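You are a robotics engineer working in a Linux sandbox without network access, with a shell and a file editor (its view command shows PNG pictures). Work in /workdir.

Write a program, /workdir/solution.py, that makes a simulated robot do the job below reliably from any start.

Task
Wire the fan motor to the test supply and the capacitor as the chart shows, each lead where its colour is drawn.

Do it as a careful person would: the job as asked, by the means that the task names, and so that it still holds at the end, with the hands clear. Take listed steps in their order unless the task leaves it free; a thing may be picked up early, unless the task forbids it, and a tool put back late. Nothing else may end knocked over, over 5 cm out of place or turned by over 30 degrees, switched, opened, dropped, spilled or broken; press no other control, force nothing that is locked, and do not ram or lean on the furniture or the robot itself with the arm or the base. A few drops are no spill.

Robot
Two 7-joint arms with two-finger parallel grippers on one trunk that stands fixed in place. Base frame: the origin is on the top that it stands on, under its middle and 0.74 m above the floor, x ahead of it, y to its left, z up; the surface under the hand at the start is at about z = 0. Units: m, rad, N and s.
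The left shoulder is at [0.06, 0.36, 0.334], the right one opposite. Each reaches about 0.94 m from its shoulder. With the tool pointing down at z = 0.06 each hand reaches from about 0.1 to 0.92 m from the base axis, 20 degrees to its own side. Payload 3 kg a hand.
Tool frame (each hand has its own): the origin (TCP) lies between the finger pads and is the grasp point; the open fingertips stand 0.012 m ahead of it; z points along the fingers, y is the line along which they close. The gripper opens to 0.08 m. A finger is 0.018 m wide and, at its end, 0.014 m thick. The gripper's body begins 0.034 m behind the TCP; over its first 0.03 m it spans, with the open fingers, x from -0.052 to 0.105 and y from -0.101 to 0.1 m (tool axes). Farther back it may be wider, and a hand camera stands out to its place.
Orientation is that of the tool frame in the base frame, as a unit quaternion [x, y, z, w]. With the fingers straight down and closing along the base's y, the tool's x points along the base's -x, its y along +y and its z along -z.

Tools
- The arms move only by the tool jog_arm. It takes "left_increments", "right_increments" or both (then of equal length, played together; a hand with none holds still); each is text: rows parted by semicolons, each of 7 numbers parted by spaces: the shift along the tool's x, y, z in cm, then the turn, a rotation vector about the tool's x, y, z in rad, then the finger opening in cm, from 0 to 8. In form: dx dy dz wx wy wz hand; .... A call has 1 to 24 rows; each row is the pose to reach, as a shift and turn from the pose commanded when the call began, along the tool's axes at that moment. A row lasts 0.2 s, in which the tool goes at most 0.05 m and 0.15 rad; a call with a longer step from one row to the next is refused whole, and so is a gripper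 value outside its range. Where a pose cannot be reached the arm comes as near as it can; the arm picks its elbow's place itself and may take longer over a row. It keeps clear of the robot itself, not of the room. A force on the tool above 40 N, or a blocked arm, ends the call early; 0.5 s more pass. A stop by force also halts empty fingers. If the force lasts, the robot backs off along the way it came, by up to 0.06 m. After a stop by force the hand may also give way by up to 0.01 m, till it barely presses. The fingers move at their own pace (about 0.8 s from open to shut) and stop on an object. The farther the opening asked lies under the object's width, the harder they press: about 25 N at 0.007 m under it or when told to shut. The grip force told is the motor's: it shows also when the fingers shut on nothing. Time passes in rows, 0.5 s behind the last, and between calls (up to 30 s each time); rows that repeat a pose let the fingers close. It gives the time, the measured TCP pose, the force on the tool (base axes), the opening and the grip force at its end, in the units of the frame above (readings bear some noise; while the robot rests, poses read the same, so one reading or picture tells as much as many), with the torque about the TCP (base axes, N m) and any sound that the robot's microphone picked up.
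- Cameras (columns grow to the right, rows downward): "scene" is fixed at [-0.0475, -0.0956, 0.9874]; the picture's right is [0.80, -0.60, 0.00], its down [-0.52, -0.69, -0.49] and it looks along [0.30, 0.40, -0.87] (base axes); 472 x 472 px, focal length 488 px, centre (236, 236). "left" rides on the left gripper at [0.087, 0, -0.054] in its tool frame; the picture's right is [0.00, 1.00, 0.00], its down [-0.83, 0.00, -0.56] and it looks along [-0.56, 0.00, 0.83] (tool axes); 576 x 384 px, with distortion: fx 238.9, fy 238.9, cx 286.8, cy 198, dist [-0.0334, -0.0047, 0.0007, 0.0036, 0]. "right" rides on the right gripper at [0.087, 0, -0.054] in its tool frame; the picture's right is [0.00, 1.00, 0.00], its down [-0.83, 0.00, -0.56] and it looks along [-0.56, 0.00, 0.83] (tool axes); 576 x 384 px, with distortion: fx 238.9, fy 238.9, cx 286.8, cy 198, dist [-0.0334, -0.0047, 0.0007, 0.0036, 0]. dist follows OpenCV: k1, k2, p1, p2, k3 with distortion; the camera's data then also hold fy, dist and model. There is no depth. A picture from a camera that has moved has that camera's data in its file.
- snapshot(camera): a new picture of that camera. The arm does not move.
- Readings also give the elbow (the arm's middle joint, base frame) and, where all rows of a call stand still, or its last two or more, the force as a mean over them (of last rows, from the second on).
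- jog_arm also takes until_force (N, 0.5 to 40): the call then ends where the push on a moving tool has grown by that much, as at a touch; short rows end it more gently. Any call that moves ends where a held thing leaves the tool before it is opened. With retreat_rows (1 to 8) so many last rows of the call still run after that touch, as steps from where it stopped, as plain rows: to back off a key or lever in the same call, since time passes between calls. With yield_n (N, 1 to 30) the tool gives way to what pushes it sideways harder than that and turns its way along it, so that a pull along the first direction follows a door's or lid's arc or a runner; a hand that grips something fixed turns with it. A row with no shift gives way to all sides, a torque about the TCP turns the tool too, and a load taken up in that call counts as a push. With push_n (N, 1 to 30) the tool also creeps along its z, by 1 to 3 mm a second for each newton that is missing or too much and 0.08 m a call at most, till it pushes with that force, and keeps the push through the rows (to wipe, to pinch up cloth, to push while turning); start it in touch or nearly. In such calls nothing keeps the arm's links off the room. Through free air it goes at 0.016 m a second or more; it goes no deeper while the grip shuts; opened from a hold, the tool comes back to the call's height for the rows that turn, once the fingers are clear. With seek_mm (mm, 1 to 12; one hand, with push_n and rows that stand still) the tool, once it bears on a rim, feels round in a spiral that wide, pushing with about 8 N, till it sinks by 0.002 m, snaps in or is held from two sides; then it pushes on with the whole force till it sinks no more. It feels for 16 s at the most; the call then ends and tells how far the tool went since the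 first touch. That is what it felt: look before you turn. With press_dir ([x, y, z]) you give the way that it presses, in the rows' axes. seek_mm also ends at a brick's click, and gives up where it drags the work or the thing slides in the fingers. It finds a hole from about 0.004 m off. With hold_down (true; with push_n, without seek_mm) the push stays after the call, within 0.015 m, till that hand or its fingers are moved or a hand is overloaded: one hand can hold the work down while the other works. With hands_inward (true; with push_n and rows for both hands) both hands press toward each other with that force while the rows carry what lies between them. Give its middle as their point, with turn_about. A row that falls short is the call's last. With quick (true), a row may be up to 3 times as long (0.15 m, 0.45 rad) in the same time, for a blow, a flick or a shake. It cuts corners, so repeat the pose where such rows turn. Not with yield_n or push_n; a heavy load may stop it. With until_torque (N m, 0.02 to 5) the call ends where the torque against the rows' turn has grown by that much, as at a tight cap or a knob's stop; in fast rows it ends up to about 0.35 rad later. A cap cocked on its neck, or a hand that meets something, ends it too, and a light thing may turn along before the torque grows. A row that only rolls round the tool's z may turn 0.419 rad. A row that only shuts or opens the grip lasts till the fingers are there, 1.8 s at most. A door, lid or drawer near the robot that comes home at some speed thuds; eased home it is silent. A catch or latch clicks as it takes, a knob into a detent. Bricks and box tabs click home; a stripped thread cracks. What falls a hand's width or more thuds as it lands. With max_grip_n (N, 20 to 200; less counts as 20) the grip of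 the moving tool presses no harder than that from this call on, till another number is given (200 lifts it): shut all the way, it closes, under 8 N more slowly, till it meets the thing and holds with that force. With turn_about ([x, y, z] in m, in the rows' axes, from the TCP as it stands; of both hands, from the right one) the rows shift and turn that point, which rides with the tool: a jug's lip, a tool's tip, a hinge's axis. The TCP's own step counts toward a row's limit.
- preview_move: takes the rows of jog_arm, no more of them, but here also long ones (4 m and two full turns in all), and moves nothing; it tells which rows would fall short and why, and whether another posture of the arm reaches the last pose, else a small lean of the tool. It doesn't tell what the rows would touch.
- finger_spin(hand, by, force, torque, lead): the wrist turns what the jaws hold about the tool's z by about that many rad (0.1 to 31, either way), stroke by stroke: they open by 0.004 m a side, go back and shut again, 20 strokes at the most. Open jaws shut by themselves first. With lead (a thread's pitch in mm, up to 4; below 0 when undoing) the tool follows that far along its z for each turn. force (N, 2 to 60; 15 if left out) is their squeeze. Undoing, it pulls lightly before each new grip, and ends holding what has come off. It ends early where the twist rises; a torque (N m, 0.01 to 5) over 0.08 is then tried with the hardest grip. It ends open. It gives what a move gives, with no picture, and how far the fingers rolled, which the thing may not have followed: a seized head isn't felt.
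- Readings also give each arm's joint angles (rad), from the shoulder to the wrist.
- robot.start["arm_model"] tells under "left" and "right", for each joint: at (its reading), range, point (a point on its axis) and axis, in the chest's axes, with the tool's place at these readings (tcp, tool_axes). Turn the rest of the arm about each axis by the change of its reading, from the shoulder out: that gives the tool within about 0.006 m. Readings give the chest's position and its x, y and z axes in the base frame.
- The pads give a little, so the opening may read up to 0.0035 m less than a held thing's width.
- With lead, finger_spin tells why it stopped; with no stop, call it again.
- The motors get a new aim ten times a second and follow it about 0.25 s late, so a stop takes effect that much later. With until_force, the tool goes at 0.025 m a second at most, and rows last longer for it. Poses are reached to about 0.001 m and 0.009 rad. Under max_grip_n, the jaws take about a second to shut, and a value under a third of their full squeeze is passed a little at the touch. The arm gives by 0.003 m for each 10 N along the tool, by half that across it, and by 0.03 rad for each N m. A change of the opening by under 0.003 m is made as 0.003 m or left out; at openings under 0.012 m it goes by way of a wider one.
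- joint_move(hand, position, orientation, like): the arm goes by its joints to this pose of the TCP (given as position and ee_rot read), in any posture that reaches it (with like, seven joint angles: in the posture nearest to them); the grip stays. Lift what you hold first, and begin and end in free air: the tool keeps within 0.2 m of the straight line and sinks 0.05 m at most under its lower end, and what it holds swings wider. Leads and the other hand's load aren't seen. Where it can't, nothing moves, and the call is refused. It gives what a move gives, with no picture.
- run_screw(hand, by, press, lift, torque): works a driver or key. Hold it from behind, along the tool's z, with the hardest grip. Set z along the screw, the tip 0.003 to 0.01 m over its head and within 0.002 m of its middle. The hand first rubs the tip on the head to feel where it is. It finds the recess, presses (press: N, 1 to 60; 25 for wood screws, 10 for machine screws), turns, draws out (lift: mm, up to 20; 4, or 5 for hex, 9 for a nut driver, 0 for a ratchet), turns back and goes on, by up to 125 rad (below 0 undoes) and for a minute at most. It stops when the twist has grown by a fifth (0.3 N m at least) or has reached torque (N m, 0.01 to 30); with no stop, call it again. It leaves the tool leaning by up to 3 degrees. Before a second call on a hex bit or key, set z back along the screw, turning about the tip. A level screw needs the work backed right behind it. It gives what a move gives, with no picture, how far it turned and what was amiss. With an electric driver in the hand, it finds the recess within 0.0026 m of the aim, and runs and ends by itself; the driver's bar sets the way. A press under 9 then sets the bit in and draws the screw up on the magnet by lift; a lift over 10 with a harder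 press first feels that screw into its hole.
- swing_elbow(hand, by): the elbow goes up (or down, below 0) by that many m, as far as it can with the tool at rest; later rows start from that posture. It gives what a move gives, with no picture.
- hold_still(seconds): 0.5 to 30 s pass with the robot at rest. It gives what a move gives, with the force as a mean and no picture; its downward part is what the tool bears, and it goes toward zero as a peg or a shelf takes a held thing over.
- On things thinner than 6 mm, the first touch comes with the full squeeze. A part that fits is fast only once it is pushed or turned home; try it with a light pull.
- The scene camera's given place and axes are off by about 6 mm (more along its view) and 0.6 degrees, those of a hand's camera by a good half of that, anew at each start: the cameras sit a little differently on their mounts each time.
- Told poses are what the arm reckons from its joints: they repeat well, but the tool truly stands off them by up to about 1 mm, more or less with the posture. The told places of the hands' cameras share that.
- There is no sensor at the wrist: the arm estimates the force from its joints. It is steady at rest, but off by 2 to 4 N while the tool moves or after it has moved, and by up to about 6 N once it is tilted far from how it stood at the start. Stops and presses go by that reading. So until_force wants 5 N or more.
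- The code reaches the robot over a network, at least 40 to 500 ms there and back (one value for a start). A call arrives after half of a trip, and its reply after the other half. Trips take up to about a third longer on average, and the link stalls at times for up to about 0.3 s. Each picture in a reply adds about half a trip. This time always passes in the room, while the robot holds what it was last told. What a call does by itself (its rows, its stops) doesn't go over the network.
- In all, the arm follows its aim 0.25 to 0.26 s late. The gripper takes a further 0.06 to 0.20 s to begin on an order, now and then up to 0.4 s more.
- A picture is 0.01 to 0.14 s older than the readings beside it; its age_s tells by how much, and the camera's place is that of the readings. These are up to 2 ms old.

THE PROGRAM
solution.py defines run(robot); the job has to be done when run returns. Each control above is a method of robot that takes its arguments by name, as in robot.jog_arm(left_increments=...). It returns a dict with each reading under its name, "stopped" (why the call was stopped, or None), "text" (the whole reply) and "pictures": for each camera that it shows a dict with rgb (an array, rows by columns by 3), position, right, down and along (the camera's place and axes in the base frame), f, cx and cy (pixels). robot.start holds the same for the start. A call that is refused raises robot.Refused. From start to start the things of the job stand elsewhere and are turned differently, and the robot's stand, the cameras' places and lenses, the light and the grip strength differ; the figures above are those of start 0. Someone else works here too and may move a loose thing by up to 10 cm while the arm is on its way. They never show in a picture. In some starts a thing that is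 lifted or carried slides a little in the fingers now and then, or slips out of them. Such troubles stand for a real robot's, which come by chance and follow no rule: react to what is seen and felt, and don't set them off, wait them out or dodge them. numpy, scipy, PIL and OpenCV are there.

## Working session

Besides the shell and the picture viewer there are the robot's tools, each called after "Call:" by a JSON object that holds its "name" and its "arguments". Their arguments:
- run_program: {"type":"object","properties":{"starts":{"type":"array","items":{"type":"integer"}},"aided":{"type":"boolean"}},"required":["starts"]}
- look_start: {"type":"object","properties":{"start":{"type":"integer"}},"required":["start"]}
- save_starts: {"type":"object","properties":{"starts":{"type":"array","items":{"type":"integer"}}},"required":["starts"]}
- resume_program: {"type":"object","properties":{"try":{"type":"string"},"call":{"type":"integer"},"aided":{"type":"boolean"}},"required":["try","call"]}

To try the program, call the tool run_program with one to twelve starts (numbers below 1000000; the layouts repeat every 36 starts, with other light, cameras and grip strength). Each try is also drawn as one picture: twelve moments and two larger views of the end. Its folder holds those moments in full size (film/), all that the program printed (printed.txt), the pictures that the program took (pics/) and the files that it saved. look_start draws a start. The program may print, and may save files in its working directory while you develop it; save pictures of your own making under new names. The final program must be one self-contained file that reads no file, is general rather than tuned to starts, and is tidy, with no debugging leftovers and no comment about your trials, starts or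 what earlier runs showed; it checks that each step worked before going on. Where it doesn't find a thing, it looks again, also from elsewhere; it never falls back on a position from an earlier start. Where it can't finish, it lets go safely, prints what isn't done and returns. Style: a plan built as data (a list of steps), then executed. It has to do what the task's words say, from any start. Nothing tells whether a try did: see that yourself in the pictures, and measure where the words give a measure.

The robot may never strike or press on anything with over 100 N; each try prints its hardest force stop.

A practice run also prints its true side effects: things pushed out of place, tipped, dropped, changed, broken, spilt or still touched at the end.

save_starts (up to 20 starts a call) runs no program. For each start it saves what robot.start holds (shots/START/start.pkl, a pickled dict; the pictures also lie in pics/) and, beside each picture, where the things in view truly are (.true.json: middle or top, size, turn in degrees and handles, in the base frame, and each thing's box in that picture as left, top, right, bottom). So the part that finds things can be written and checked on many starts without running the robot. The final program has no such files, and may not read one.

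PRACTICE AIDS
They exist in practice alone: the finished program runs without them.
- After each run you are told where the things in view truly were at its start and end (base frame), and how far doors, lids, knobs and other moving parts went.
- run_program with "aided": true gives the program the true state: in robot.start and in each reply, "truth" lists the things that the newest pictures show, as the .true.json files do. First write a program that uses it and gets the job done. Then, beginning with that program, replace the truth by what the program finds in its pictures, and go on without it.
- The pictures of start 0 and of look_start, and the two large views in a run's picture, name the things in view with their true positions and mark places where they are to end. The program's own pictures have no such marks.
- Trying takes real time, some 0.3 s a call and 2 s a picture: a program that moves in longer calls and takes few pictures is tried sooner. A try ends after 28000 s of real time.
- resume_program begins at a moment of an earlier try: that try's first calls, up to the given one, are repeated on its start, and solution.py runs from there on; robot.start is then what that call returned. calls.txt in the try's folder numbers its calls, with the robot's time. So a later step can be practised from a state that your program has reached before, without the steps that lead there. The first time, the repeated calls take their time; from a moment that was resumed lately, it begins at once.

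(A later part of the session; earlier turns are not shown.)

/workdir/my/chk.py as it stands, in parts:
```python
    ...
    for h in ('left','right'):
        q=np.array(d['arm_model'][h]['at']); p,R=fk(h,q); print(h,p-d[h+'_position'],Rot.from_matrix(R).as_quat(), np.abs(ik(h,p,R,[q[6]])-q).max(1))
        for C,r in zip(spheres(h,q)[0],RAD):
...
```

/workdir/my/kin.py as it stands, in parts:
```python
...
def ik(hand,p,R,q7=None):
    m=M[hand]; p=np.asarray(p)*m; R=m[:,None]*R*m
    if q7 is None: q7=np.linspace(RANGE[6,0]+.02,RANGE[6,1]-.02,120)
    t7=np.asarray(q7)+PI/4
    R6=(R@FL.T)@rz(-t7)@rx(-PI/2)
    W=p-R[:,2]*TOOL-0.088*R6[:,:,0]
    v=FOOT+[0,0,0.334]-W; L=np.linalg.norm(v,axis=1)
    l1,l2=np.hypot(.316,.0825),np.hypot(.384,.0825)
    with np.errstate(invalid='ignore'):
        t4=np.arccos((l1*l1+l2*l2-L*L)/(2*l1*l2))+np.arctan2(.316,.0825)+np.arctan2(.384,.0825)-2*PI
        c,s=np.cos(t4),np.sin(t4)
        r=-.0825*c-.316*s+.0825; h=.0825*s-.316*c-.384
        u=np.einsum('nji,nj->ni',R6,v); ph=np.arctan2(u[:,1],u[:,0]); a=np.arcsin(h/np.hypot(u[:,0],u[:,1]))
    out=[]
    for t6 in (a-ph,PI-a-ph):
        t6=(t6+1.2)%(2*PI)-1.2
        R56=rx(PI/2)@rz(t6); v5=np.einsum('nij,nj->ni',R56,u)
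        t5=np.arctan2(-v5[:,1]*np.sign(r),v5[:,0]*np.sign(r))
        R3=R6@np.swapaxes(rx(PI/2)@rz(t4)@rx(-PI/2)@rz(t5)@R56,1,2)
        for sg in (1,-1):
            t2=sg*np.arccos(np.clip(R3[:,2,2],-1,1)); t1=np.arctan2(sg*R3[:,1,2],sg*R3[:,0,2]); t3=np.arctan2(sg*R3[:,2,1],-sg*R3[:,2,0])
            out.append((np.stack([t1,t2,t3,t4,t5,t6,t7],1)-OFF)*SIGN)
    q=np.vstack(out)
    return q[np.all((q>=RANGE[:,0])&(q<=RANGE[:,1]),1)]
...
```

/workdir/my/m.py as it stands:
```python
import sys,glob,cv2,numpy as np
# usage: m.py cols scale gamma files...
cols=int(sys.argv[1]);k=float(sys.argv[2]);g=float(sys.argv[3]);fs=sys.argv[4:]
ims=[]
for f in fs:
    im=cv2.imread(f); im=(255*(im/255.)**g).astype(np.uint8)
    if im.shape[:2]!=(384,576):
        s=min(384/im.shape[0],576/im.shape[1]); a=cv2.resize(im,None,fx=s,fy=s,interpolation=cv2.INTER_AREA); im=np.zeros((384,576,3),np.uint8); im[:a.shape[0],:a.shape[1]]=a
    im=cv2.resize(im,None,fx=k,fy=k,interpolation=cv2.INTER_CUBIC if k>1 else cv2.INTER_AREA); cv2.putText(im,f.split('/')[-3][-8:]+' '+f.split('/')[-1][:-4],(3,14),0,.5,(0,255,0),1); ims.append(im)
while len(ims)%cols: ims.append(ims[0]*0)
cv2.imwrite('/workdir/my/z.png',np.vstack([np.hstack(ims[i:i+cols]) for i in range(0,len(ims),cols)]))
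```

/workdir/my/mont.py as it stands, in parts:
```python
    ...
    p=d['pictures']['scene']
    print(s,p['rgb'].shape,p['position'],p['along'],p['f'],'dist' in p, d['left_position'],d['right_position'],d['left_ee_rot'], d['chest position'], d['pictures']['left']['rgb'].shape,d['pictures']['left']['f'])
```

View /workdir/my/z.png

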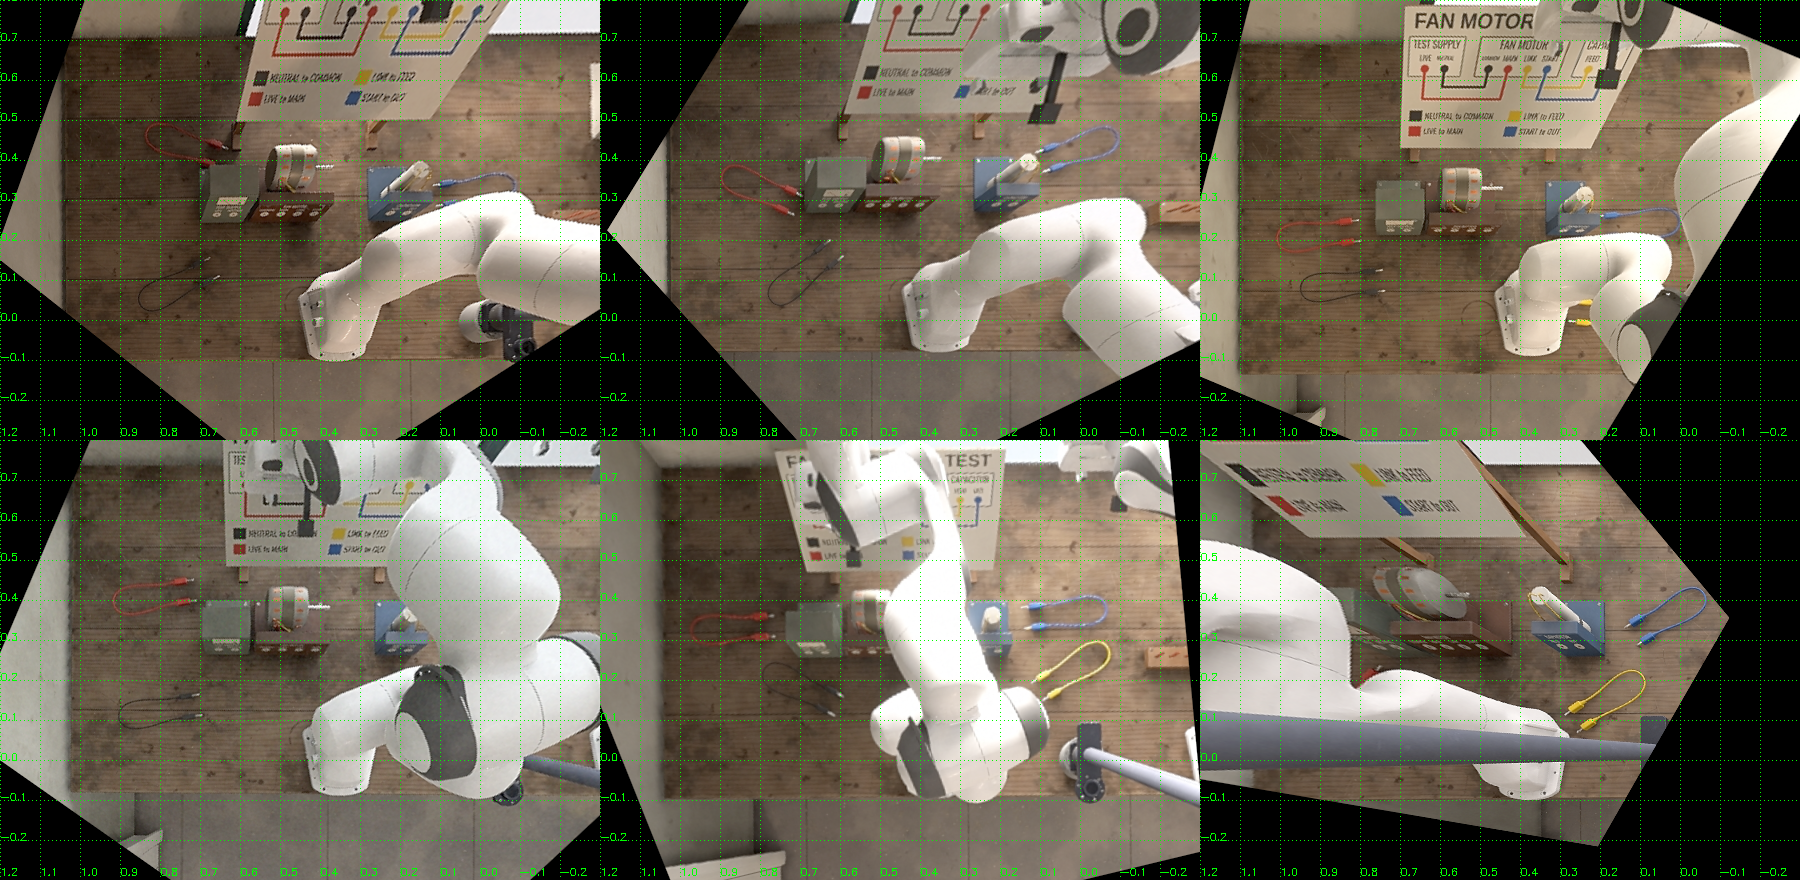

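```bash
cd /workdir
mkdir -p src; cat > src/core.py <<'E'
import numpy as np
import cv2
from scipy import ndimage
from scipy.optimize import least_squares
from scipy.spatial.transform import Rotation

PI = np.pi
EX, EY, EZ = np.eye(3)
DOWN = np.diag([-1.0, 1.0, -1.0])
HANDS = ("left", "right")


class Trouble(Exception):
    """A step did not work out."""


# ---------------------------------------------------------------- geometry

def turn(axis, angle):
    """Rotation matrices about base axis 0, 1 or 2."""
    angle = np.asarray(angle, float)
    i, j = (axis + 1) % 3, (axis + 2) % 3
    out = np.zeros(angle.shape + (3, 3))
    out[..., axis, axis] = 1
    out[..., i, i] = out[..., j, j] = np.cos(angle)
    out[..., j, i] = np.sin(angle)
    out[..., i, j] = -np.sin(angle)
    return out


def unit(v):
    return v / np.linalg.norm(v, axis=-1, keepdims=True)


def norm(v):
    return np.linalg.norm(v, axis=-1)


def heading(angle):
    return np.array([np.cos(angle), np.sin(angle), 0.0])


def wrap(angle):
    return (angle + PI) % (2 * PI) - PI


def tool_axes(yaw, pitch=0.0, roll=0.0):
    """The tool's axes with the camera looking along yaw; pitch leans the fingers that way."""
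    return turn(2, yaw) @ turn(0, roll) @ turn(1, -pitch) @ DOWN


def angle_between(a, b):
    return np.arccos(np.clip((np.einsum("...ij,...ij", a, b) - 1) / 2, -1, 1))


class Box:
    """An obstacle given by two corners in its own frame."""

    def __init__(self, low, high, origin=(0, 0, 0), axes=np.eye(3)):
        low, high = np.array(low, float), np.array(high, float)
        self.axes = axes
        self.middle = np.asarray(origin) + axes @ (low + high) / 2
        self.half = (high - low) / 2

    def distance(self, points):
        d = np.abs((points - self.middle) @ self.axes) - self.half
        out = np.maximum(d, 0)
        return np.sqrt(np.einsum("...i,...i", out, out)) + np.minimum(d.max(-1), 0)


# ---------------------------------------------------------------- the arms

# Link lengths (a, d, alpha) of the right arm; the left one is its mirror image.
LINKS = [(0, 0, 0), (0, 0, -PI / 2), (0, 0.316, PI / 2), (0.0825, 0, PI / 2),
         (-0.0825, 0.384, -PI / 2), (0, 0, PI / 2), (0.088, 0, PI / 2)]
SIGNS = np.array([1, 1, 1, -1, 1, -1, 1.0])
OFFSETS = np.array([0, 0, 0, 0, 0, PI, PI / 4])
WRIST_TO_TCP = 0.207
FLANGE = turn(2, 3 * PI / 4)

# Balls (link, x, y, z, radius) that fill the arm; link 0 is the foot, link 8 the tool.
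BALLS = np.array(
    [(0, 0, 0, -0.294, 0.078), (0, 0, 0, -0.234, 0.062), (0, -0.09, 0.035, -0.3, 0.06),
     (0, -0.09, -0.035, -0.3, 0.06), (0, -0.06, 0, -0.264, 0.06),
     (1, 0, 0, -0.17, 0.06), (1, 0, 0, -0.12, 0.06), (1, 0, -0.04, -0.06, 0.055),
     (1, 0, -0.03, 0, 0.06), (1, 0, -0.075, 0, 0.056),
     (2, 0, 0, 0.03, 0.06), (2, 0, 0, 0.075, 0.056), (2, 0, -0.06, 0.04, 0.055),
     (2, 0, -0.12, 0, 0.06), (2, 0, -0.17, 0, 0.06),
     (3, 0, 0, -0.1, 0.06), (3, 0, 0, -0.06, 0.055), (3, 0.04, 0.03, -0.03, 0.05),
     (3, 0.08, 0.06, 0, 0.055), (3, 0.08, 0.02, 0, 0.055),
     (4, 0, 0, 0.02, 0.055), (4, 0, 0, 0.06, 0.055), (4, -0.04, 0.04, 0.03, 0.05),
     (4, -0.08, 0.06, 0, 0.055), (4, -0.08, 0.095, 0, 0.06),
     (5, 0, 0, -0.22, 0.06), (5, 0, 0.05, -0.18, 0.045), (5, 0, 0.08, -0.14, 0.033),
     (5, 0, 0.085, -0.11, 0.033), (5, 0, 0.09, -0.08, 0.033), (5, 0, 0.095, -0.05, 0.033),
     (5, 0, 0.03, 0, 0.05), (5, 0, 0.082, 0, 0.05),
     (6, 0, 0, 0, 0.048), (6, 0.04, 0, 0, 0.045), (6, 0.088, 0.048, 0, 0.045),
     (6, 0.088, 0.02, 0, 0.047), (6, 0.088, -0.015, 0, 0.047),
     (7, 0, 0, 0.07, 0.047), (7, 0.035, 0.035, 0.08, 0.028), (7, 0.05, 0.05, 0.083, 0.022)]
    + [(8, 0, y, -0.055, 0.021) for y in np.linspace(-0.08, 0.08, 7)]
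    + [(8, 0, y, -0.046, 0.012) for y in (-0.089, 0.089)]
    + [(8, 0, y, -0.082, 0.026) for y in (-0.075, -0.04, 0.04, 0.075)]
    + [(8, 0, 0, -0.082, 0.033), (8, 0.087, 0, -0.055, 0.019), (8, 0.055, 0, -0.074, 0.01)]
    + [(8, -0.048, y, z, 0.004) for y in (-0.014, 0.014) for z in (-0.044, -0.071)]
    + [(8, 0, s * y, z, r) for y, z, r in ((0.007, 0.003, 0.009), (0.012, -0.012, 0.011), (0.014, -0.028, 0.012))
       for s in (-1, 1)])
BALL_LINK = BALLS[:, 0].astype(int)
RADII = BALLS[:, 4]
FINGER = np.arange(len(BALLS)) >= len(BALLS) - 6
PAIRS = np.array([(i, j) for i, a in enumerate(BALL_LINK) for j, b in enumerate(BALL_LINK)
                  if a <= 2 and b >= 5 or a in (3, 4) and b >= 7 and not FINGER[j]
                  or a == 5 and b == 8 and BALLS[i, 3] < -0.06]).T


def gaps(a, b):
    """Distances between two sets of points, for many postures at once."""
    square = (a * a).sum(-1)[..., None] + (b * b).sum(-1)[..., None, :] - 2 * a @ np.swapaxes(b, -1, -2)
    return np.sqrt(np.maximum(square, 0))


class Arm:
    """Kinematics of one arm."""

    def __init__(self, hand, start):
        model = start["arm_model"][hand]
        self.mirror = np.array([1, -1 if hand == "left" else 1, 1.0])
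        self.shoulder = np.array(start["chest position"]) + model["point"][1]
        self.range = np.array(model["range"])

    def frames(self, q):
        q = np.atleast_2d(q) * SIGNS + OFFSETS
        axes, points = [np.broadcast_to(np.eye(3), (len(q), 3, 3))], [np.zeros((len(q), 3))]
        for i, (a, d, alpha) in enumerate(LINKS):
            r = axes[-1] @ turn(0, alpha)
            points.append(points[-1] + r[:, :, 0] * a + r[:, :, 2] * d)
            axes.append(r @ turn(2, q[:, i]))
        points.append(points[-1] + axes[-1][:, :, 2] * WRIST_TO_TCP)
        axes.append(axes[-1] @ FLANGE * self.mirror)
        return self.shoulder + np.stack(points, 1) * self.mirror, np.stack(axes, 1) * self.mirror[:, None]

    def pose(self, q):
        points, axes = self.frames(q)
        return (points[0, -1], axes[0, -1]) if np.ndim(q) == 1 else (points[:, -1], axes[:, -1])

    def balls(self, q, opening):
        points, axes = self.frames(q)
        local = BALLS[:, 1:4].copy()
        local[FINGER, 1] += np.sign(local[FINGER, 1]) * opening / 2
        return points[:, BALL_LINK] + (axes[:, BALL_LINK] @ local[:, :, None])[..., 0]

    def slack(self, q):
        """How far the joints are from their stops."""
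        return np.minimum(q - self.range[:, 0], self.range[:, 1] - q).min(-1)

    def postures(self, position, axes, count=90):
        """The joint angles that reach a pose, sampled along the last joint."""
        axes = self.mirror[:, None] * axes * self.mirror
        t7 = np.linspace(self.range[6, 0] + 0.05, self.range[6, 1] - 0.05, count) + OFFSETS[6]
        r6 = axes @ FLANGE.T @ turn(2, -t7) @ turn(0, -PI / 2)
        home = axes[:, 2] * WRIST_TO_TCP + LINKS[6][0] * r6[:, :, 0] - (position - self.shoulder) * self.mirror
        upper, lower, crank = LINKS[2][1], LINKS[4][1], LINKS[3][0]
        l1, l2 = np.hypot(upper, crank), np.hypot(lower, crank)
        u = np.einsum("nji,nj->ni", r6, home)
        with np.errstate(invalid="ignore"):
            t4 = (np.arccos((l1 ** 2 + l2 ** 2 - norm(home) ** 2) / (2 * l1 * l2))
                  + np.arctan2(upper, crank) + np.arctan2(lower, crank) - 2 * PI)
            side = np.sign(crank - crank * np.cos(t4) - upper * np.sin(t4))
            rise = np.arcsin((crank * np.sin(t4) - upper * np.cos(t4) - lower) / np.hypot(u[:, 0], u[:, 1]))
        found = []
        for t6 in (rise, PI - rise):
            t6 = (t6 - np.arctan2(u[:, 1], u[:, 0]) + 1.2) % (2 * PI) - 1.2
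            r56 = turn(0, PI / 2) @ turn(2, t6)
            v = np.einsum("nij,nj->ni", r56, u)
            t5 = np.arctan2(-v[:, 1] * side, v[:, 0] * side)
            r3 = r6 @ np.swapaxes(turn(0, PI / 2) @ turn(2, t4) @ turn(0, -PI / 2) @ turn(2, t5) @ r56, 1, 2)
            for s in (1, -1):
                found.append(np.stack([np.arctan2(s * r3[:, 1, 2], s * r3[:, 0, 2]),
                                       s * np.arccos(np.clip(r3[:, 2, 2], -1, 1)),
                                       np.arctan2(s * r3[:, 2, 1], -s * r3[:, 2, 0]), t4, t5, t6, t7], 1))
        q = (np.vstack(found) - OFFSETS) * SIGNS
        return q[self.slack(q) > 0]
E
cat > src/motion.py <<'E'


# ---------------------------------------------------------------- moving

POLE = [Box((-0.03, -0.03, 0), (0.03, 0.03, 1.0)), Box((-0.1, -0.05, 0), (0.07, 0.05, 0.12))]


class Body:
    """The robot: its readings, its room to move, and its motions."""

    def __init__(self, robot):
        self.robot = robot
        self.state = robot.start
        self.arms = {hand: Arm(hand, robot.start) for hand in HANDS}
        self.opening = {hand: self.width(hand) for hand in HANDS}
        self.obstacles = []
        self.random = np.random.default_rng(1)

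    def joints(self, hand):
        return np.array(self.state[hand + "_joint angles"])

    def position(self, hand):
        return np.array(self.state[hand + "_position"])

    def axes(self, hand):
        return Rotation.from_quat(self.state[hand + "_ee_rot"]).as_matrix()

    def width(self, hand):
        return self.state[hand + "_gripper_width"]

    def clearance(self, hand, q, opening=None):
        """For each posture: the least gap to the robot itself, and to the room."""
        other = HANDS[hand == "left"]
        balls = self.arms[hand].balls(q, self.opening[hand] if opening is None else opening)
        own = (gaps(balls, balls)[:, PAIRS[0], PAIRS[1]] - RADII[PAIRS[0]] - RADII[PAIRS[1]]).min(1)
        moving, radii = balls[:, BALL_LINK > 1], RADII[BALL_LINK > 1]
        fellow = self.arms[other].balls(self.joints(other), self.opening[other])[0]
        own = np.minimum(own, ((gaps(moving, fellow) - RADII).min(2) - radii).min(1) - 0.01)
        own = np.min([own] + [(box.distance(moving) - radii).min(1) for box in POLE], 0)
        room = np.min([moving[..., 2]] + [box.distance(moving) for box in self.obstacles], 0) - radii
        return own, room.min(1)

    def free(self, hand, q, margin):
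        own, room = self.clearance(hand, q)
        return (own > margin[0]) & (room > margin[1])

    def find_path(self, hand, goal, allowed=None, tries=1200):
        """Joint-space waypoints to a posture, or None."""
        arm, begin = self.arms[hand], self.joints(hand)
        ends = np.array([begin, goal])
        own, room = self.clearance(hand, ends)

        def passable(a, b):
            q = np.linspace(a, b, int(np.abs(b - a).max() / 0.035) + 2)
            away = np.abs(q[:, None] - ends).max(2) * 0.08
            points, axes = arm.pose(q)
            line = np.linspace(points[0], points[-1], len(q))
            if norm(points - line).max() > 0.12 or points[:, 2].min() < line[:, 2].min() - 0.04:
                return False
            if allowed is not None and not allowed(points, axes).all():
                return False
            a, b = self.clearance(hand, q)
            return ((a > np.minimum((own - 0.004 + away).min(1), 0.022))
                    & (b > np.minimum((room - 0.004 + away).min(1), 0.03))).all()

        if passable(begin, goal):
            return [goal]
        trees = [([begin], [0]), ([goal], [0])]

        def grow(tree, target):
            nodes, parents = tree
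            i = int(np.argmin(norm(np.array(nodes) - target)))
            span = norm(target - nodes[i])
            new = nodes[i] + (target - nodes[i]) * min(1, 0.45 / (span + 1e-9))
            if not passable(nodes[i], new):
                return None
            nodes.append(new)
            parents.append(i)
            return new

        def branch(tree):
            i = len(tree[0]) - 1
            chain = [tree[0][i]]
            while i:
                i = tree[1][i]
                chain.append(tree[0][i])
            return chain

        for n in range(tries):
            first, second = trees[n % 2], trees[1 - n % 2]
            target = begin + (goal - begin) * self.random.random() + self.random.normal(size=7) * (0.35 + n / tries)
            new = grow(first, np.clip(target, arm.range[:, 0] + 0.08, arm.range[:, 1] - 0.08))
            while new is not None:
                reached = grow(second, new)
                if reached is None:
                    break
                if norm(reached - new) < 1e-6:
                    return self.shorten(branch(trees[0])[::-1] + branch(trees[1])[1:], passable)[1:]
        return None

    def shorten(self, path, passable):
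        for n in range(120):
            if len(path) < 3:
                break
            i = self.random.integers(1, len(path) - 1)
            if passable(path[i - 1], path[i + 1]):
                del path[i]
                continue
            moved = path[i] + ((path[i - 1] + path[i + 1]) / 2 - path[i]) * self.random.random(7)
            if passable(path[i - 1], moved) and passable(moved, path[i + 1]):
                path[i] = moved
        return path

    def swing(self, hand, q):
        """Goes by the joints to one posture."""
        position, axes = self.arms[hand].pose(q)
        try:
            self.state = self.robot.joint_move(hand=hand, position=position.tolist(), like=q.tolist(),
                                               orientation=Rotation.from_matrix(axes).as_quat().tolist())
        except self.robot.Refused as why:
            print("DBG refused", hand, q.round(2).tolist(), self.joints(hand).tolist(), np.round(self.clearance(hand, q), 3).tolist(), why)
            return False
        if np.abs(self.joints(hand) - q).max() > 0.15 or self.state["stopped"]: print("DBG swing off", hand, (self.joints(hand) - q).round(2), self.state["stopped"])
        return not self.state["stopped"]

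    def travel(self, hand, goals, allowed=None):
        """Goes to the first of the postures that a way is found to, and gives its index."""
        for index, goal in enumerate(goals):
            for attempt in range(2):
                path = self.find_path(hand, goal, allowed)
                if path is None:
                    break
                if all(self.swing(hand, q) for q in path):
                    return index
        raise Trouble(f"the {hand} arm found no way")

    def rate(self, hand, position, axes, opening=None, count=90):
        """The postures for a pose, with a cost for their nearness to stops and obstacles."""
        arm = self.arms[hand]
        q = arm.postures(position, axes, count)
        if not len(q):
            return q, np.zeros(0)
        own, room = self.clearance(hand, q, opening)
        slack = arm.slack(q)
        cost = 3 * np.exp(-own / 0.015) + 2 * np.exp(-room / 0.015) + 2 * np.exp(-slack / 0.1)
        good = (own > 0.004) & (room > 0.0) & (slack > 0.02)
        return q[good], cost[good]

    def effort(self, hand, q):
        return norm((q - self.joints(hand)) * [1, 1, 1, 1, 0.7, 0.7, 0.5])

    def reach(self, hand, poses, allowed=None, room=0.02):
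        """Goes to the best of some poses, given as (position, axes, cost)."""
        options = []
        for position, axes, cost in poses:
            q, costs = self.rate(hand, position, axes, count=60)
            if len(q):
                costs = costs + cost + 0.5 * self.effort(hand, q) + 100 * (self.clearance(hand, q)[1] < room)
                options.append((costs.min(), q[costs.argmin()]))
        options.sort(key=lambda option: option[0])
        self.travel(hand, [q for cost, q in options[:4] if cost < 100], allowed)

    def picture(self, hand):
        return self.robot.snapshot(camera=hand)["pictures"][hand]
E
cat > my/survey.py <<'E'
CAM=np.array([.087,0,-.054])
def views(target,dists,elevs,azs,rolls=(0,)):
    # camera looks at target from azimuth az (direction of looking), elevation el below horizontal
    out=[]
    for i,d in enumerate(dists):
        for j,el in enumerate(elevs):
            for k,az in enumerate(azs):
                for r in rolls:
                    R=turn(2,az)@turn(1,el)@turn(0,r)@turn(1,-np.radians(56))@tool_axes(0,0)
                    look=R@np.array([-.56,0,.83]); c=np.array(target)-look*d
                    out.append((c-R@CAM,R,.3*(i+j)+.1*k+.2*abs(r)))
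    return out
def run(robot):
    import time
    b=Body(robot); rad=np.radians
    b.obstacles=[Box((.19,.13,0),(.45,.75,.145)),Box((-.17,.17,-.02),(.19,.72,.29),(.45,0,.14),turn(1,-rad(68))) if 0 else Box((0,.17,-.02),(.3,.73,.03),(.39,0,.14),turn(1,-rad(68))),Box((-1,1.02,0),(1,1.2,2)),Box((.17,-.8,0),(.8,-.13,.15)),Box((.4,-.8,0),(.8,-.1,.27)),Box((.68,-1,0),(.8,1.2,2))]
    def look(h,*a):
        t=time.time()
        try:
            b.reach(h,views(*a)); b.picture(h); print(h,b.position(h),b.joints(h),time.time()-t)
        except Trouble as e: print(e)
    look('right',(.3,.1,0),(.33,),rad([80,70]),rad([90,60,120,30]))
    look('right',(.15,.14,0),(.3,),rad([70,80,60]),rad([90,120,60,150,180]))
    look('right',(.25,.23,.043),(.2,.24),rad([40,50]),rad([50,65,35]),rad([0,-20,20]))
    b.reach('right',[(np.array([.4,-.2,.42]),DOWN,0)])
    look('left',(.2,.78,0),(.36,),rad([85,75]),rad([0,20,-20,40]))
    look('left',(.25,.6,.043),(.24,.27),rad([55,65]),rad([-10,-25,0,-40]),rad([0,-20,20]))
    look('left',(.25,.52,.043),(.24,.27),rad([50,60]),rad([-45,-30,-60]),rad([0,-20,20]))
    look('left',(.25,.23,.043),(.22,.26),rad([50,60]),rad([30,15,45]),rad([0,-20,20]))
    look('left',(.25,.13,0),(.33,),rad([85,75]),rad([0,20,-20,40,-40]))
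E
cat > solution.py <<'E'
for f in ('src/core','src/motion','my/survey'): exec(open(f'/workdir/{f}.py').read())
E
```

```text
(no output)
```

Call:
{"name": "run_program", "arguments": {"starts": [29,13]}}

```text
start 29: the program ran to its end; ended at 29 s after 22 calls; force stops 0; side effects: none; picture: runs/005_start29/film.png
truly, at the start (base frame, m): black patch lead middle [0.08, 0.871, 0.003]; black plug middle [0.067, 0.758, 0.007], turned -174.0 degrees; black plug middle [0.118, 0.764, 0.007], turned -174.0 degrees; red patch lead middle [0.206, 0.931, 0.003]; red plug middle [0.191, 0.818, 0.007], turned -174.0 degrees; red plug middle [0.243, 0.823, 0.007], turned -174.0 degrees; yellow plug middle [-0.009, 0.238, 0.007], turned -6.0 degrees; yellow plug middle [0.042, 0.233, 0.007], turned -6.0 degrees; blue patch lead middle [0.24, 0.055, 0.003]; blue plug middle [0.258, 0.168, 0.007], turned 4.0 degrees
truly, at the end (base frame, m): black patch lead middle [0.08, 0.871, 0.003]; black plug middle [0.067, 0.758, 0.007], turned -174.0 degrees; black plug middle [0.118, 0.764, 0.007], turned -174.0 degrees; red patch lead middle [0.206, 0.931, 0.003]; red plug middle [0.191, 0.818, 0.007], turned -174.0 degrees; red plug middle [0.243, 0.823, 0.007], turned -174.0 degrees; yellow patch lead middle [0.004, 0.125, 0.003]; yellow plug middle [-0.009, 0.238, 0.007], turned -6.0 degrees; yellow plug middle [0.042, 0.233, 0.007], turned -6.0 degrees; blue patch lead middle [0.24, 0.055, 0.003]; blue plug middle [0.206, 0.164, 0.007], turned 4.0 degrees; blue plug middle [0.258, 0.168, 0.007], turned 4.0 degrees; slot wedge middle [0.196, -0.135, 0.039], turned -90.0 degrees; slot wedge middle [0.196, -0.171, 0.039], turned -90.0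 degrees; slot wedge middle [0.196, -0.207, 0.039], turned -90.0 degrees; slot wedge middle [0.196, -0.243, 0.039], turned -90.0 degrees
right [0.3001 0.1004 0.2408] [ 0.654  0.288  0.466  1.922 -0.099  1.382  0.117] 1.5707511901855469
right [0.15   0.1084 0.2091] [-0.007  0.909  1.562  2.194 -0.894  1.41   0.478] 2.7642791271209717
right [0.2004 0.1571 0.1681] [ 0.021  0.653  1.342  2.327 -1.363  0.869  0.892] 3.2963707447052
left [0.2182 0.7806 0.2697] [-0.037 -0.129 -0.991  2.306 -0.564  1.255 -0.737] 3.1556661128997803
left [0.1934 0.6415 0.2105] [-0.262 -0.686 -0.955  2.794 -0.555  1.072 -0.846] 1.8723652362823486
left [0.2209 0.5995 0.2035] [-0.159 -0.7   -0.916  2.838 -0.546  1.107 -1.318] 1.4695072174072266
left [0.2256 0.1847 0.2072] [ 0.042 -0.977  0.88   2.978  0.728  1.267  0.705] 4.072795867919922
left [0.2712 0.1305 0.2399] [-0.178 -0.49   0.817  2.634  0.586  1.405  0.229] 1.4720189571380615

start 13: the program ran to its end; ended at 35 s after 24 calls; force stops 0; side effects: none; picture: runs/005_start13/film.png
truly, at the start (base frame, m): black patch lead middle [0.085, 0.79, 0.003]; black plug middle [0.11, 0.679, 0.007], turned -154.0 degrees; black plug middle [0.157, 0.701, 0.007], turned -154.0 degrees; red patch lead middle [0.47, 0.767, 0.003]; red plug middle [0.407, 0.673, 0.007], turned 160.0 degrees; red plug middle [0.455, 0.654, 0.007], turned 159.0 degrees; yellow patch lead middle [0.211, 0.138, 0.003]; blue patch lead middle [0.338, -0.029, 0.003]; blue plug middle [0.298, 0.077, 0.007], turned 8.0 degrees; blue plug middle [0.349, 0.084, 0.007], turned 8.0 degrees
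truly, at the end (base frame, m): black patch lead middle [0.085, 0.79, 0.003]; black plug middle [0.11, 0.679, 0.007], turned -154.0 degrees; black plug middle [0.157, 0.701, 0.007], turned -154.0 degrees; red patch lead middle [0.47, 0.767, 0.003]; red plug middle [0.407, 0.673, 0.007], turned 160.0 degrees; red plug middle [0.455, 0.654, 0.007], turned 159.0 degrees; yellow patch lead middle [0.211, 0.138, 0.003]; yellow plug middle [0.128, 0.216, 0.007], turned 34.0 degrees; yellow plug middle [0.171, 0.245, 0.007], turned 34.0 degrees; blue patch lead middle [0.338, -0.029, 0.003]; blue plug middle [0.298, 0.077, 0.007], turned 8.0 degrees; blue plug middle [0.349, 0.084, 0.007], turned 8.0 degrees; slot wedge middle [0.246, -0.185, 0.039], turned -90.0 degrees; slot wedge middle [0.246, -0.221, 0.039], turned -90.0 degrees; slot wedge middle [0.246, -0.257, 0.039], turned -90.0 degrees; slot wedge middle [0.246, -0.293, 0.039], turned -90.0 degrees
right [0.3002 0.1011 0.2408] [ 0.651  0.291  0.468  1.918 -0.096  1.384  0.12 ] 3.835897207260132
right [0.15   0.1086 0.2087] [ 0.     0.908  1.56   2.19  -0.892  1.415  0.471] 2.8426284790039062
right [0.2011 0.1572 0.1682] [ 0.014  0.667  1.349  2.325 -1.37   0.876  0.89 ] 3.39975643157959
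left [0.2183 0.7796 0.2692] [-0.098 -0.12  -0.932  2.309 -0.55   1.248 -0.738] 2.878098487854004
left [0.1932 0.6419 0.2103] [-0.225 -0.717 -0.995  2.791 -0.595  1.091 -0.812] 1.9032049179077148
left [0.2207 0.5996 0.2034] [-0.044 -0.815 -1.04   2.827 -0.672  1.182 -1.213] 1.389888048171997
left [0.2253 0.1851 0.2069] [ 1.58  -1.038 -0.953  2.979 -0.73   1.269  1.871] 6.319458484649658
left [0.2708 0.1294 0.2398] [ 1.883 -0.951 -1.229  2.651 -0.461  1.314  1.211] 1.3866596221923828
```

```bash
cd /workdir; python3 my/m.py 4 0.8 0.8 $(ls runs/005_start29/pics/*.png runs/005_start13/pics/*.png | grep -v 000_)
```

```text
(no output)
```

View /workdir/my/z.png

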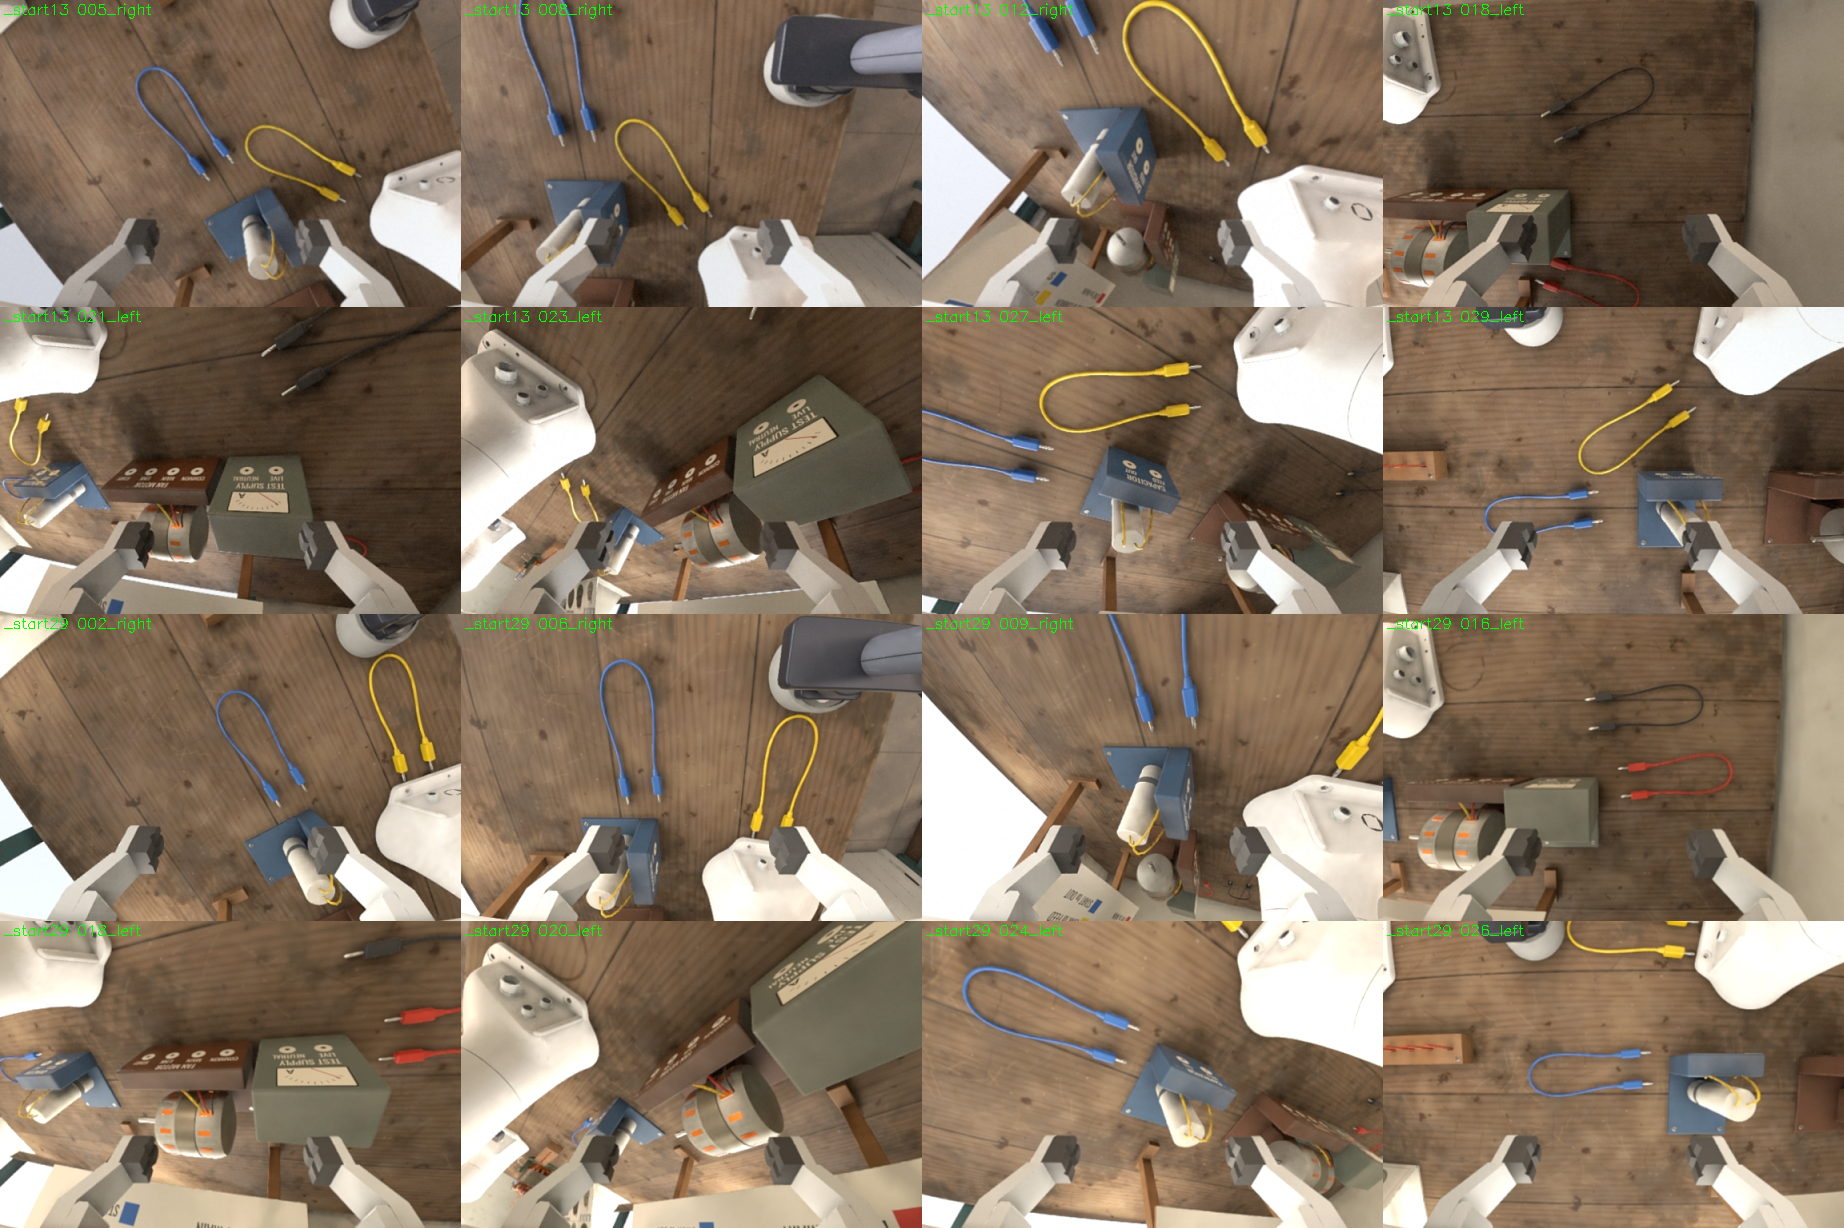

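```bash
cd /workdir; python3 - <<'E'
s=open('my/survey.py').read()
i=s.index("    def look(h,*a):")
s=s[:i]+'''    def eye(c,t,rolls=(0,.3,-.3),offs=(0,.2,-.2)):
        out=[]
        for dc in ((0,0,0),(0,0,.02),(.015,0,0),(0,.02*np.sign(c[1]-.36),0),(0,.03*np.sign(c[1]-.36),.03)):
            cc=np.array(c)+dc; d=unit(np.array(t)-cc)
            for r in rolls:
                for o in offs:
                    R=turn(2,np.arctan2(d[1],d[0]))@turn(1,-np.arcsin(d[2])+o)@turn(0,r)@turn(1,-np.radians(56))@DOWN
                    out.append((cc-R@CAM,R,norm(np.array(dc))*15+.3*abs(r)+.5*abs(o)))
        return out
    def look(h,poses):
        try:
            b.reach(h,poses); b.picture(h)
        except Trouble as e: print(e)
    look('right',views((.3,.1,0),(.33,),rad([80,70]),rad([90,60,120,30])))
    b.reach('right',[(np.array([.4,-.2,.42]),DOWN,0)])
    look('left',views((.25,.78,0),(.38,),rad([80,70]),rad([0,20,-20,40])))
    look('left',eye((.08,.62,.3),(.45,.48,.2)))
    look('left',eye((.05,.68,.18),(.25,.58,.04)))
    look('left',eye((.09,.6,.13),(.25,.53,.04),offs=(0.1,.3,-.1)))
    look('left',eye((.11,.15,.17),(.25,.25,.04)))
    look('left',eye((.13,.17,.12),(.25,.27,.04),offs=(0.1,.3,-.1)))
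    look('left',views((.22,.13,0),(.33,),rad([85,75]),rad([0,20,-20,40,-40])))
'''
open('my/survey.py','w').write(s)
E
```

```text
(no output)
```

Call:
{"name": "run_program", "arguments": {"starts": [29,27]}}

```text
start 29: the program ran to its end; ended at 30 s after 20 calls; force stops 0; side effects: none; picture: runs/006_start29/film.png
truly, at the start (base frame, m): black patch lead middle [0.08, 0.871, 0.003]; black plug middle [0.067, 0.758, 0.007], turned -174.0 degrees; black plug middle [0.118, 0.764, 0.007], turned -174.0 degrees; red patch lead middle [0.206, 0.931, 0.003]; red plug middle [0.191, 0.818, 0.007], turned -174.0 degrees; red plug middle [0.243, 0.823, 0.007], turned -174.0 degrees; yellow plug middle [-0.009, 0.238, 0.007], turned -6.0 degrees; yellow plug middle [0.042, 0.233, 0.007], turned -6.0 degrees; blue patch lead middle [0.24, 0.055, 0.003]; blue plug middle [0.258, 0.168, 0.007], turned 4.0 degrees
truly, at the end (base frame, m): black patch lead middle [0.08, 0.871, 0.003]; black plug middle [0.067, 0.758, 0.007], turned -174.0 degrees; black plug middle [0.118, 0.764, 0.007], turned -174.0 degrees; red patch lead middle [0.206, 0.931, 0.003]; red plug middle [0.191, 0.818, 0.007], turned -174.0 degrees; red plug middle [0.243, 0.823, 0.007], turned -174.0 degrees; yellow patch lead middle [0.004, 0.125, 0.003]; yellow plug middle [-0.009, 0.238, 0.007], turned -6.0 degrees; yellow plug middle [0.042, 0.233, 0.007], turned -6.0 degrees; blue patch lead middle [0.24, 0.055, 0.003]; blue plug middle [0.206, 0.164, 0.007], turned 4.0 degrees; blue plug middle [0.258, 0.168, 0.007], turned 4.0 degrees; slot wedge middle [0.196, -0.135, 0.039], turned -90.0 degrees; slot wedge middle [0.196, -0.171, 0.039], turned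 -90.0 degrees; slot wedge middle [0.196, -0.207, 0.039], turned -90.0 degrees; slot wedge middle [0.196, -0.243, 0.039], turned -90.0 degrees
the left arm found no way
the left arm found no way

start 27: the program ran to its end; ended at 35 s after 19 calls; force stops 0; side effects: none; picture: runs/006_start27/film.png
truly, at the start (base frame, m): black patch lead middle [-0.022, 0.818, 0.003]; black plug middle [-0.007, 0.706, 0.007], turned -159.0 degrees; black plug middle [0.041, 0.724, 0.007], turned -159.0 degrees; red patch lead middle [0.2, 0.869, 0.003]; red plug middle [0.132, 0.778, 0.007], turned 156.0 degrees; red plug middle [0.179, 0.757, 0.007], turned 156.0 degrees; yellow patch lead middle [0.013, 0.126, 0.003]; yellow plug middle [0.057, 0.231, 0.007], turned -36.0 degrees; yellow plug middle [0.099, 0.2, 0.007], turned -36.0 degrees; blue patch lead middle [0.308, 0.058, 0.003]; blue plug middle [0.301, 0.172, 0.007], turned -10.0 degrees; blue plug middle [0.353, 0.163, 0.007], turned -10.0 degrees
truly, at the end (base frame, m): yellow patch lead middle [0.013, 0.126, 0.003]; yellow plug middle [0.057, 0.231, 0.007], turned -36.0 degrees; yellow plug middle [0.099, 0.2, 0.007], turned -36.0 degrees; blue patch lead middle [0.308, 0.058, 0.003]; blue plug middle [0.301, 0.172, 0.007], turned -10.0 degrees; blue plug middle [0.353, 0.163, 0.007], turned -10.0 degrees; slot wedge middle [0.196, -0.135, 0.039], turned -90.0 degrees; slot wedge middle [0.196, -0.171, 0.039], turned -90.0 degrees; slot wedge middle [0.196, -0.207, 0.039], turned -90.0 degrees; slot wedge middle [0.196, -0.243, 0.039], turned -90.0 degrees; pump stator leaflet middle [0.509, -0.455, 0.133], turned -90.0 degrees; slot wedge middle [0.196, -0.279, 0.039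], turned -90.0 degrees
the left arm found no way
the left arm found no way
```

```bash
cd /workdir; cat > my/fake.py <<'E'
import pickle,copy
class Fake:
    class Refused(Exception): pass
    def __init__(s,n):
        s.start=pickle.load(open(f'/workdir/shots/{n}/start.pkl','rb')); s.st={k:v for k,v in s.start.items() if k!='pictures'}; s.n=0
    def joint_move(s,hand,position,orientation,like):
        s.st=dict(s.st); s.st[hand+'_position']=position; s.st[hand+'_ee_rot']=orientation; s.st[hand+'_joint angles']=like; s.n+=1
        return s.st
    def snapshot(s,camera):
        print('snap',camera,np.round(s.st[camera+'_position'],3),np.round(s.st[camera+'_joint angles'],2),s.n); return s.start
E
cat > my/t.py <<'E'
for f in ('src/core','src/motion','my/survey','my/fake'): exec(open(f'/workdir/{f}.py').read())
import time
t=time.time();run(Fake(29));print(time.time()-t)
E
export OMP_NUM_THREADS=1; python3 my/t.py
sed -i 's/Box((.19,.13,0),(.45,.75,.145))/Box((.2,.15,0),(.45,.75,.135))/; s/b.reach(h,poses)/b.reach(h,poses,room=.008)/; s/eye((.09,.6,.13)/eye((.06,.6,.15)/; s/eye((.11,.15,.17)/eye((.11,.13,.2)/; s/eye((.13,.17,.12)/eye((.08,.16,.16)/' my/survey.py;  python3 my/t.py
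```

```text
snap right [0.3   0.1   0.241] [ 0.65  0.29  0.47  1.92 -0.1   1.38  0.12] 1
snap left [0.241 0.78  0.29 ] [-0.83 -0.1  -0.2   2.28 -0.4   1.21 -0.83] 4
snap left [0.178 0.596 0.316] [-1.08 -0.75 -0.45  2.81  0.4   1.39 -1.69] 5
snap left [0.146 0.646 0.185] [-1.07 -0.26 -0.48  2.76  0.43  1.09 -2.07] 6
the left arm found no way
snap left [0.173 0.195 0.171] [ 0.68 -0.26  0.77  2.86  2.81 -0.53 -0.45] 10
the left arm found no way
snap left [0.241 0.13  0.24 ] [ 0.07 -0.51  0.63  2.71  0.57  1.37  0.31] 13
3.6859264373779297
snap right [0.3   0.1   0.241] [ 0.65  0.29  0.47  1.92 -0.1   1.38  0.12] 1
snap left [0.241 0.78  0.29 ] [-0.83 -0.1  -0.2   2.28 -0.4   1.21 -0.83] 4
snap left [0.178 0.596 0.316] [-1.08 -0.75 -0.45  2.81  0.4   1.39 -1.69] 5
snap left [0.146 0.646 0.185] [-1.07 -0.26 -0.48  2.76  0.43  1.09 -2.07] 6
snap left [0.157 0.588 0.152] [-1.13 -0.35 -0.38  2.97  0.48  0.95 -2.07] 7
snap left [0.175 0.202 0.169] [ 0.85 -0.27  0.59  2.9   2.76 -0.51 -0.45] 11
snap left [0.147 0.201 0.161] [ 0.96 -0.23  0.67  2.92  2.75 -0.51 -0.26] 13
snap left [0.241 0.13  0.24 ] [ 0.33 -0.45  0.38  2.72  0.47  1.31  0.41] 16
4.041183233261108
```

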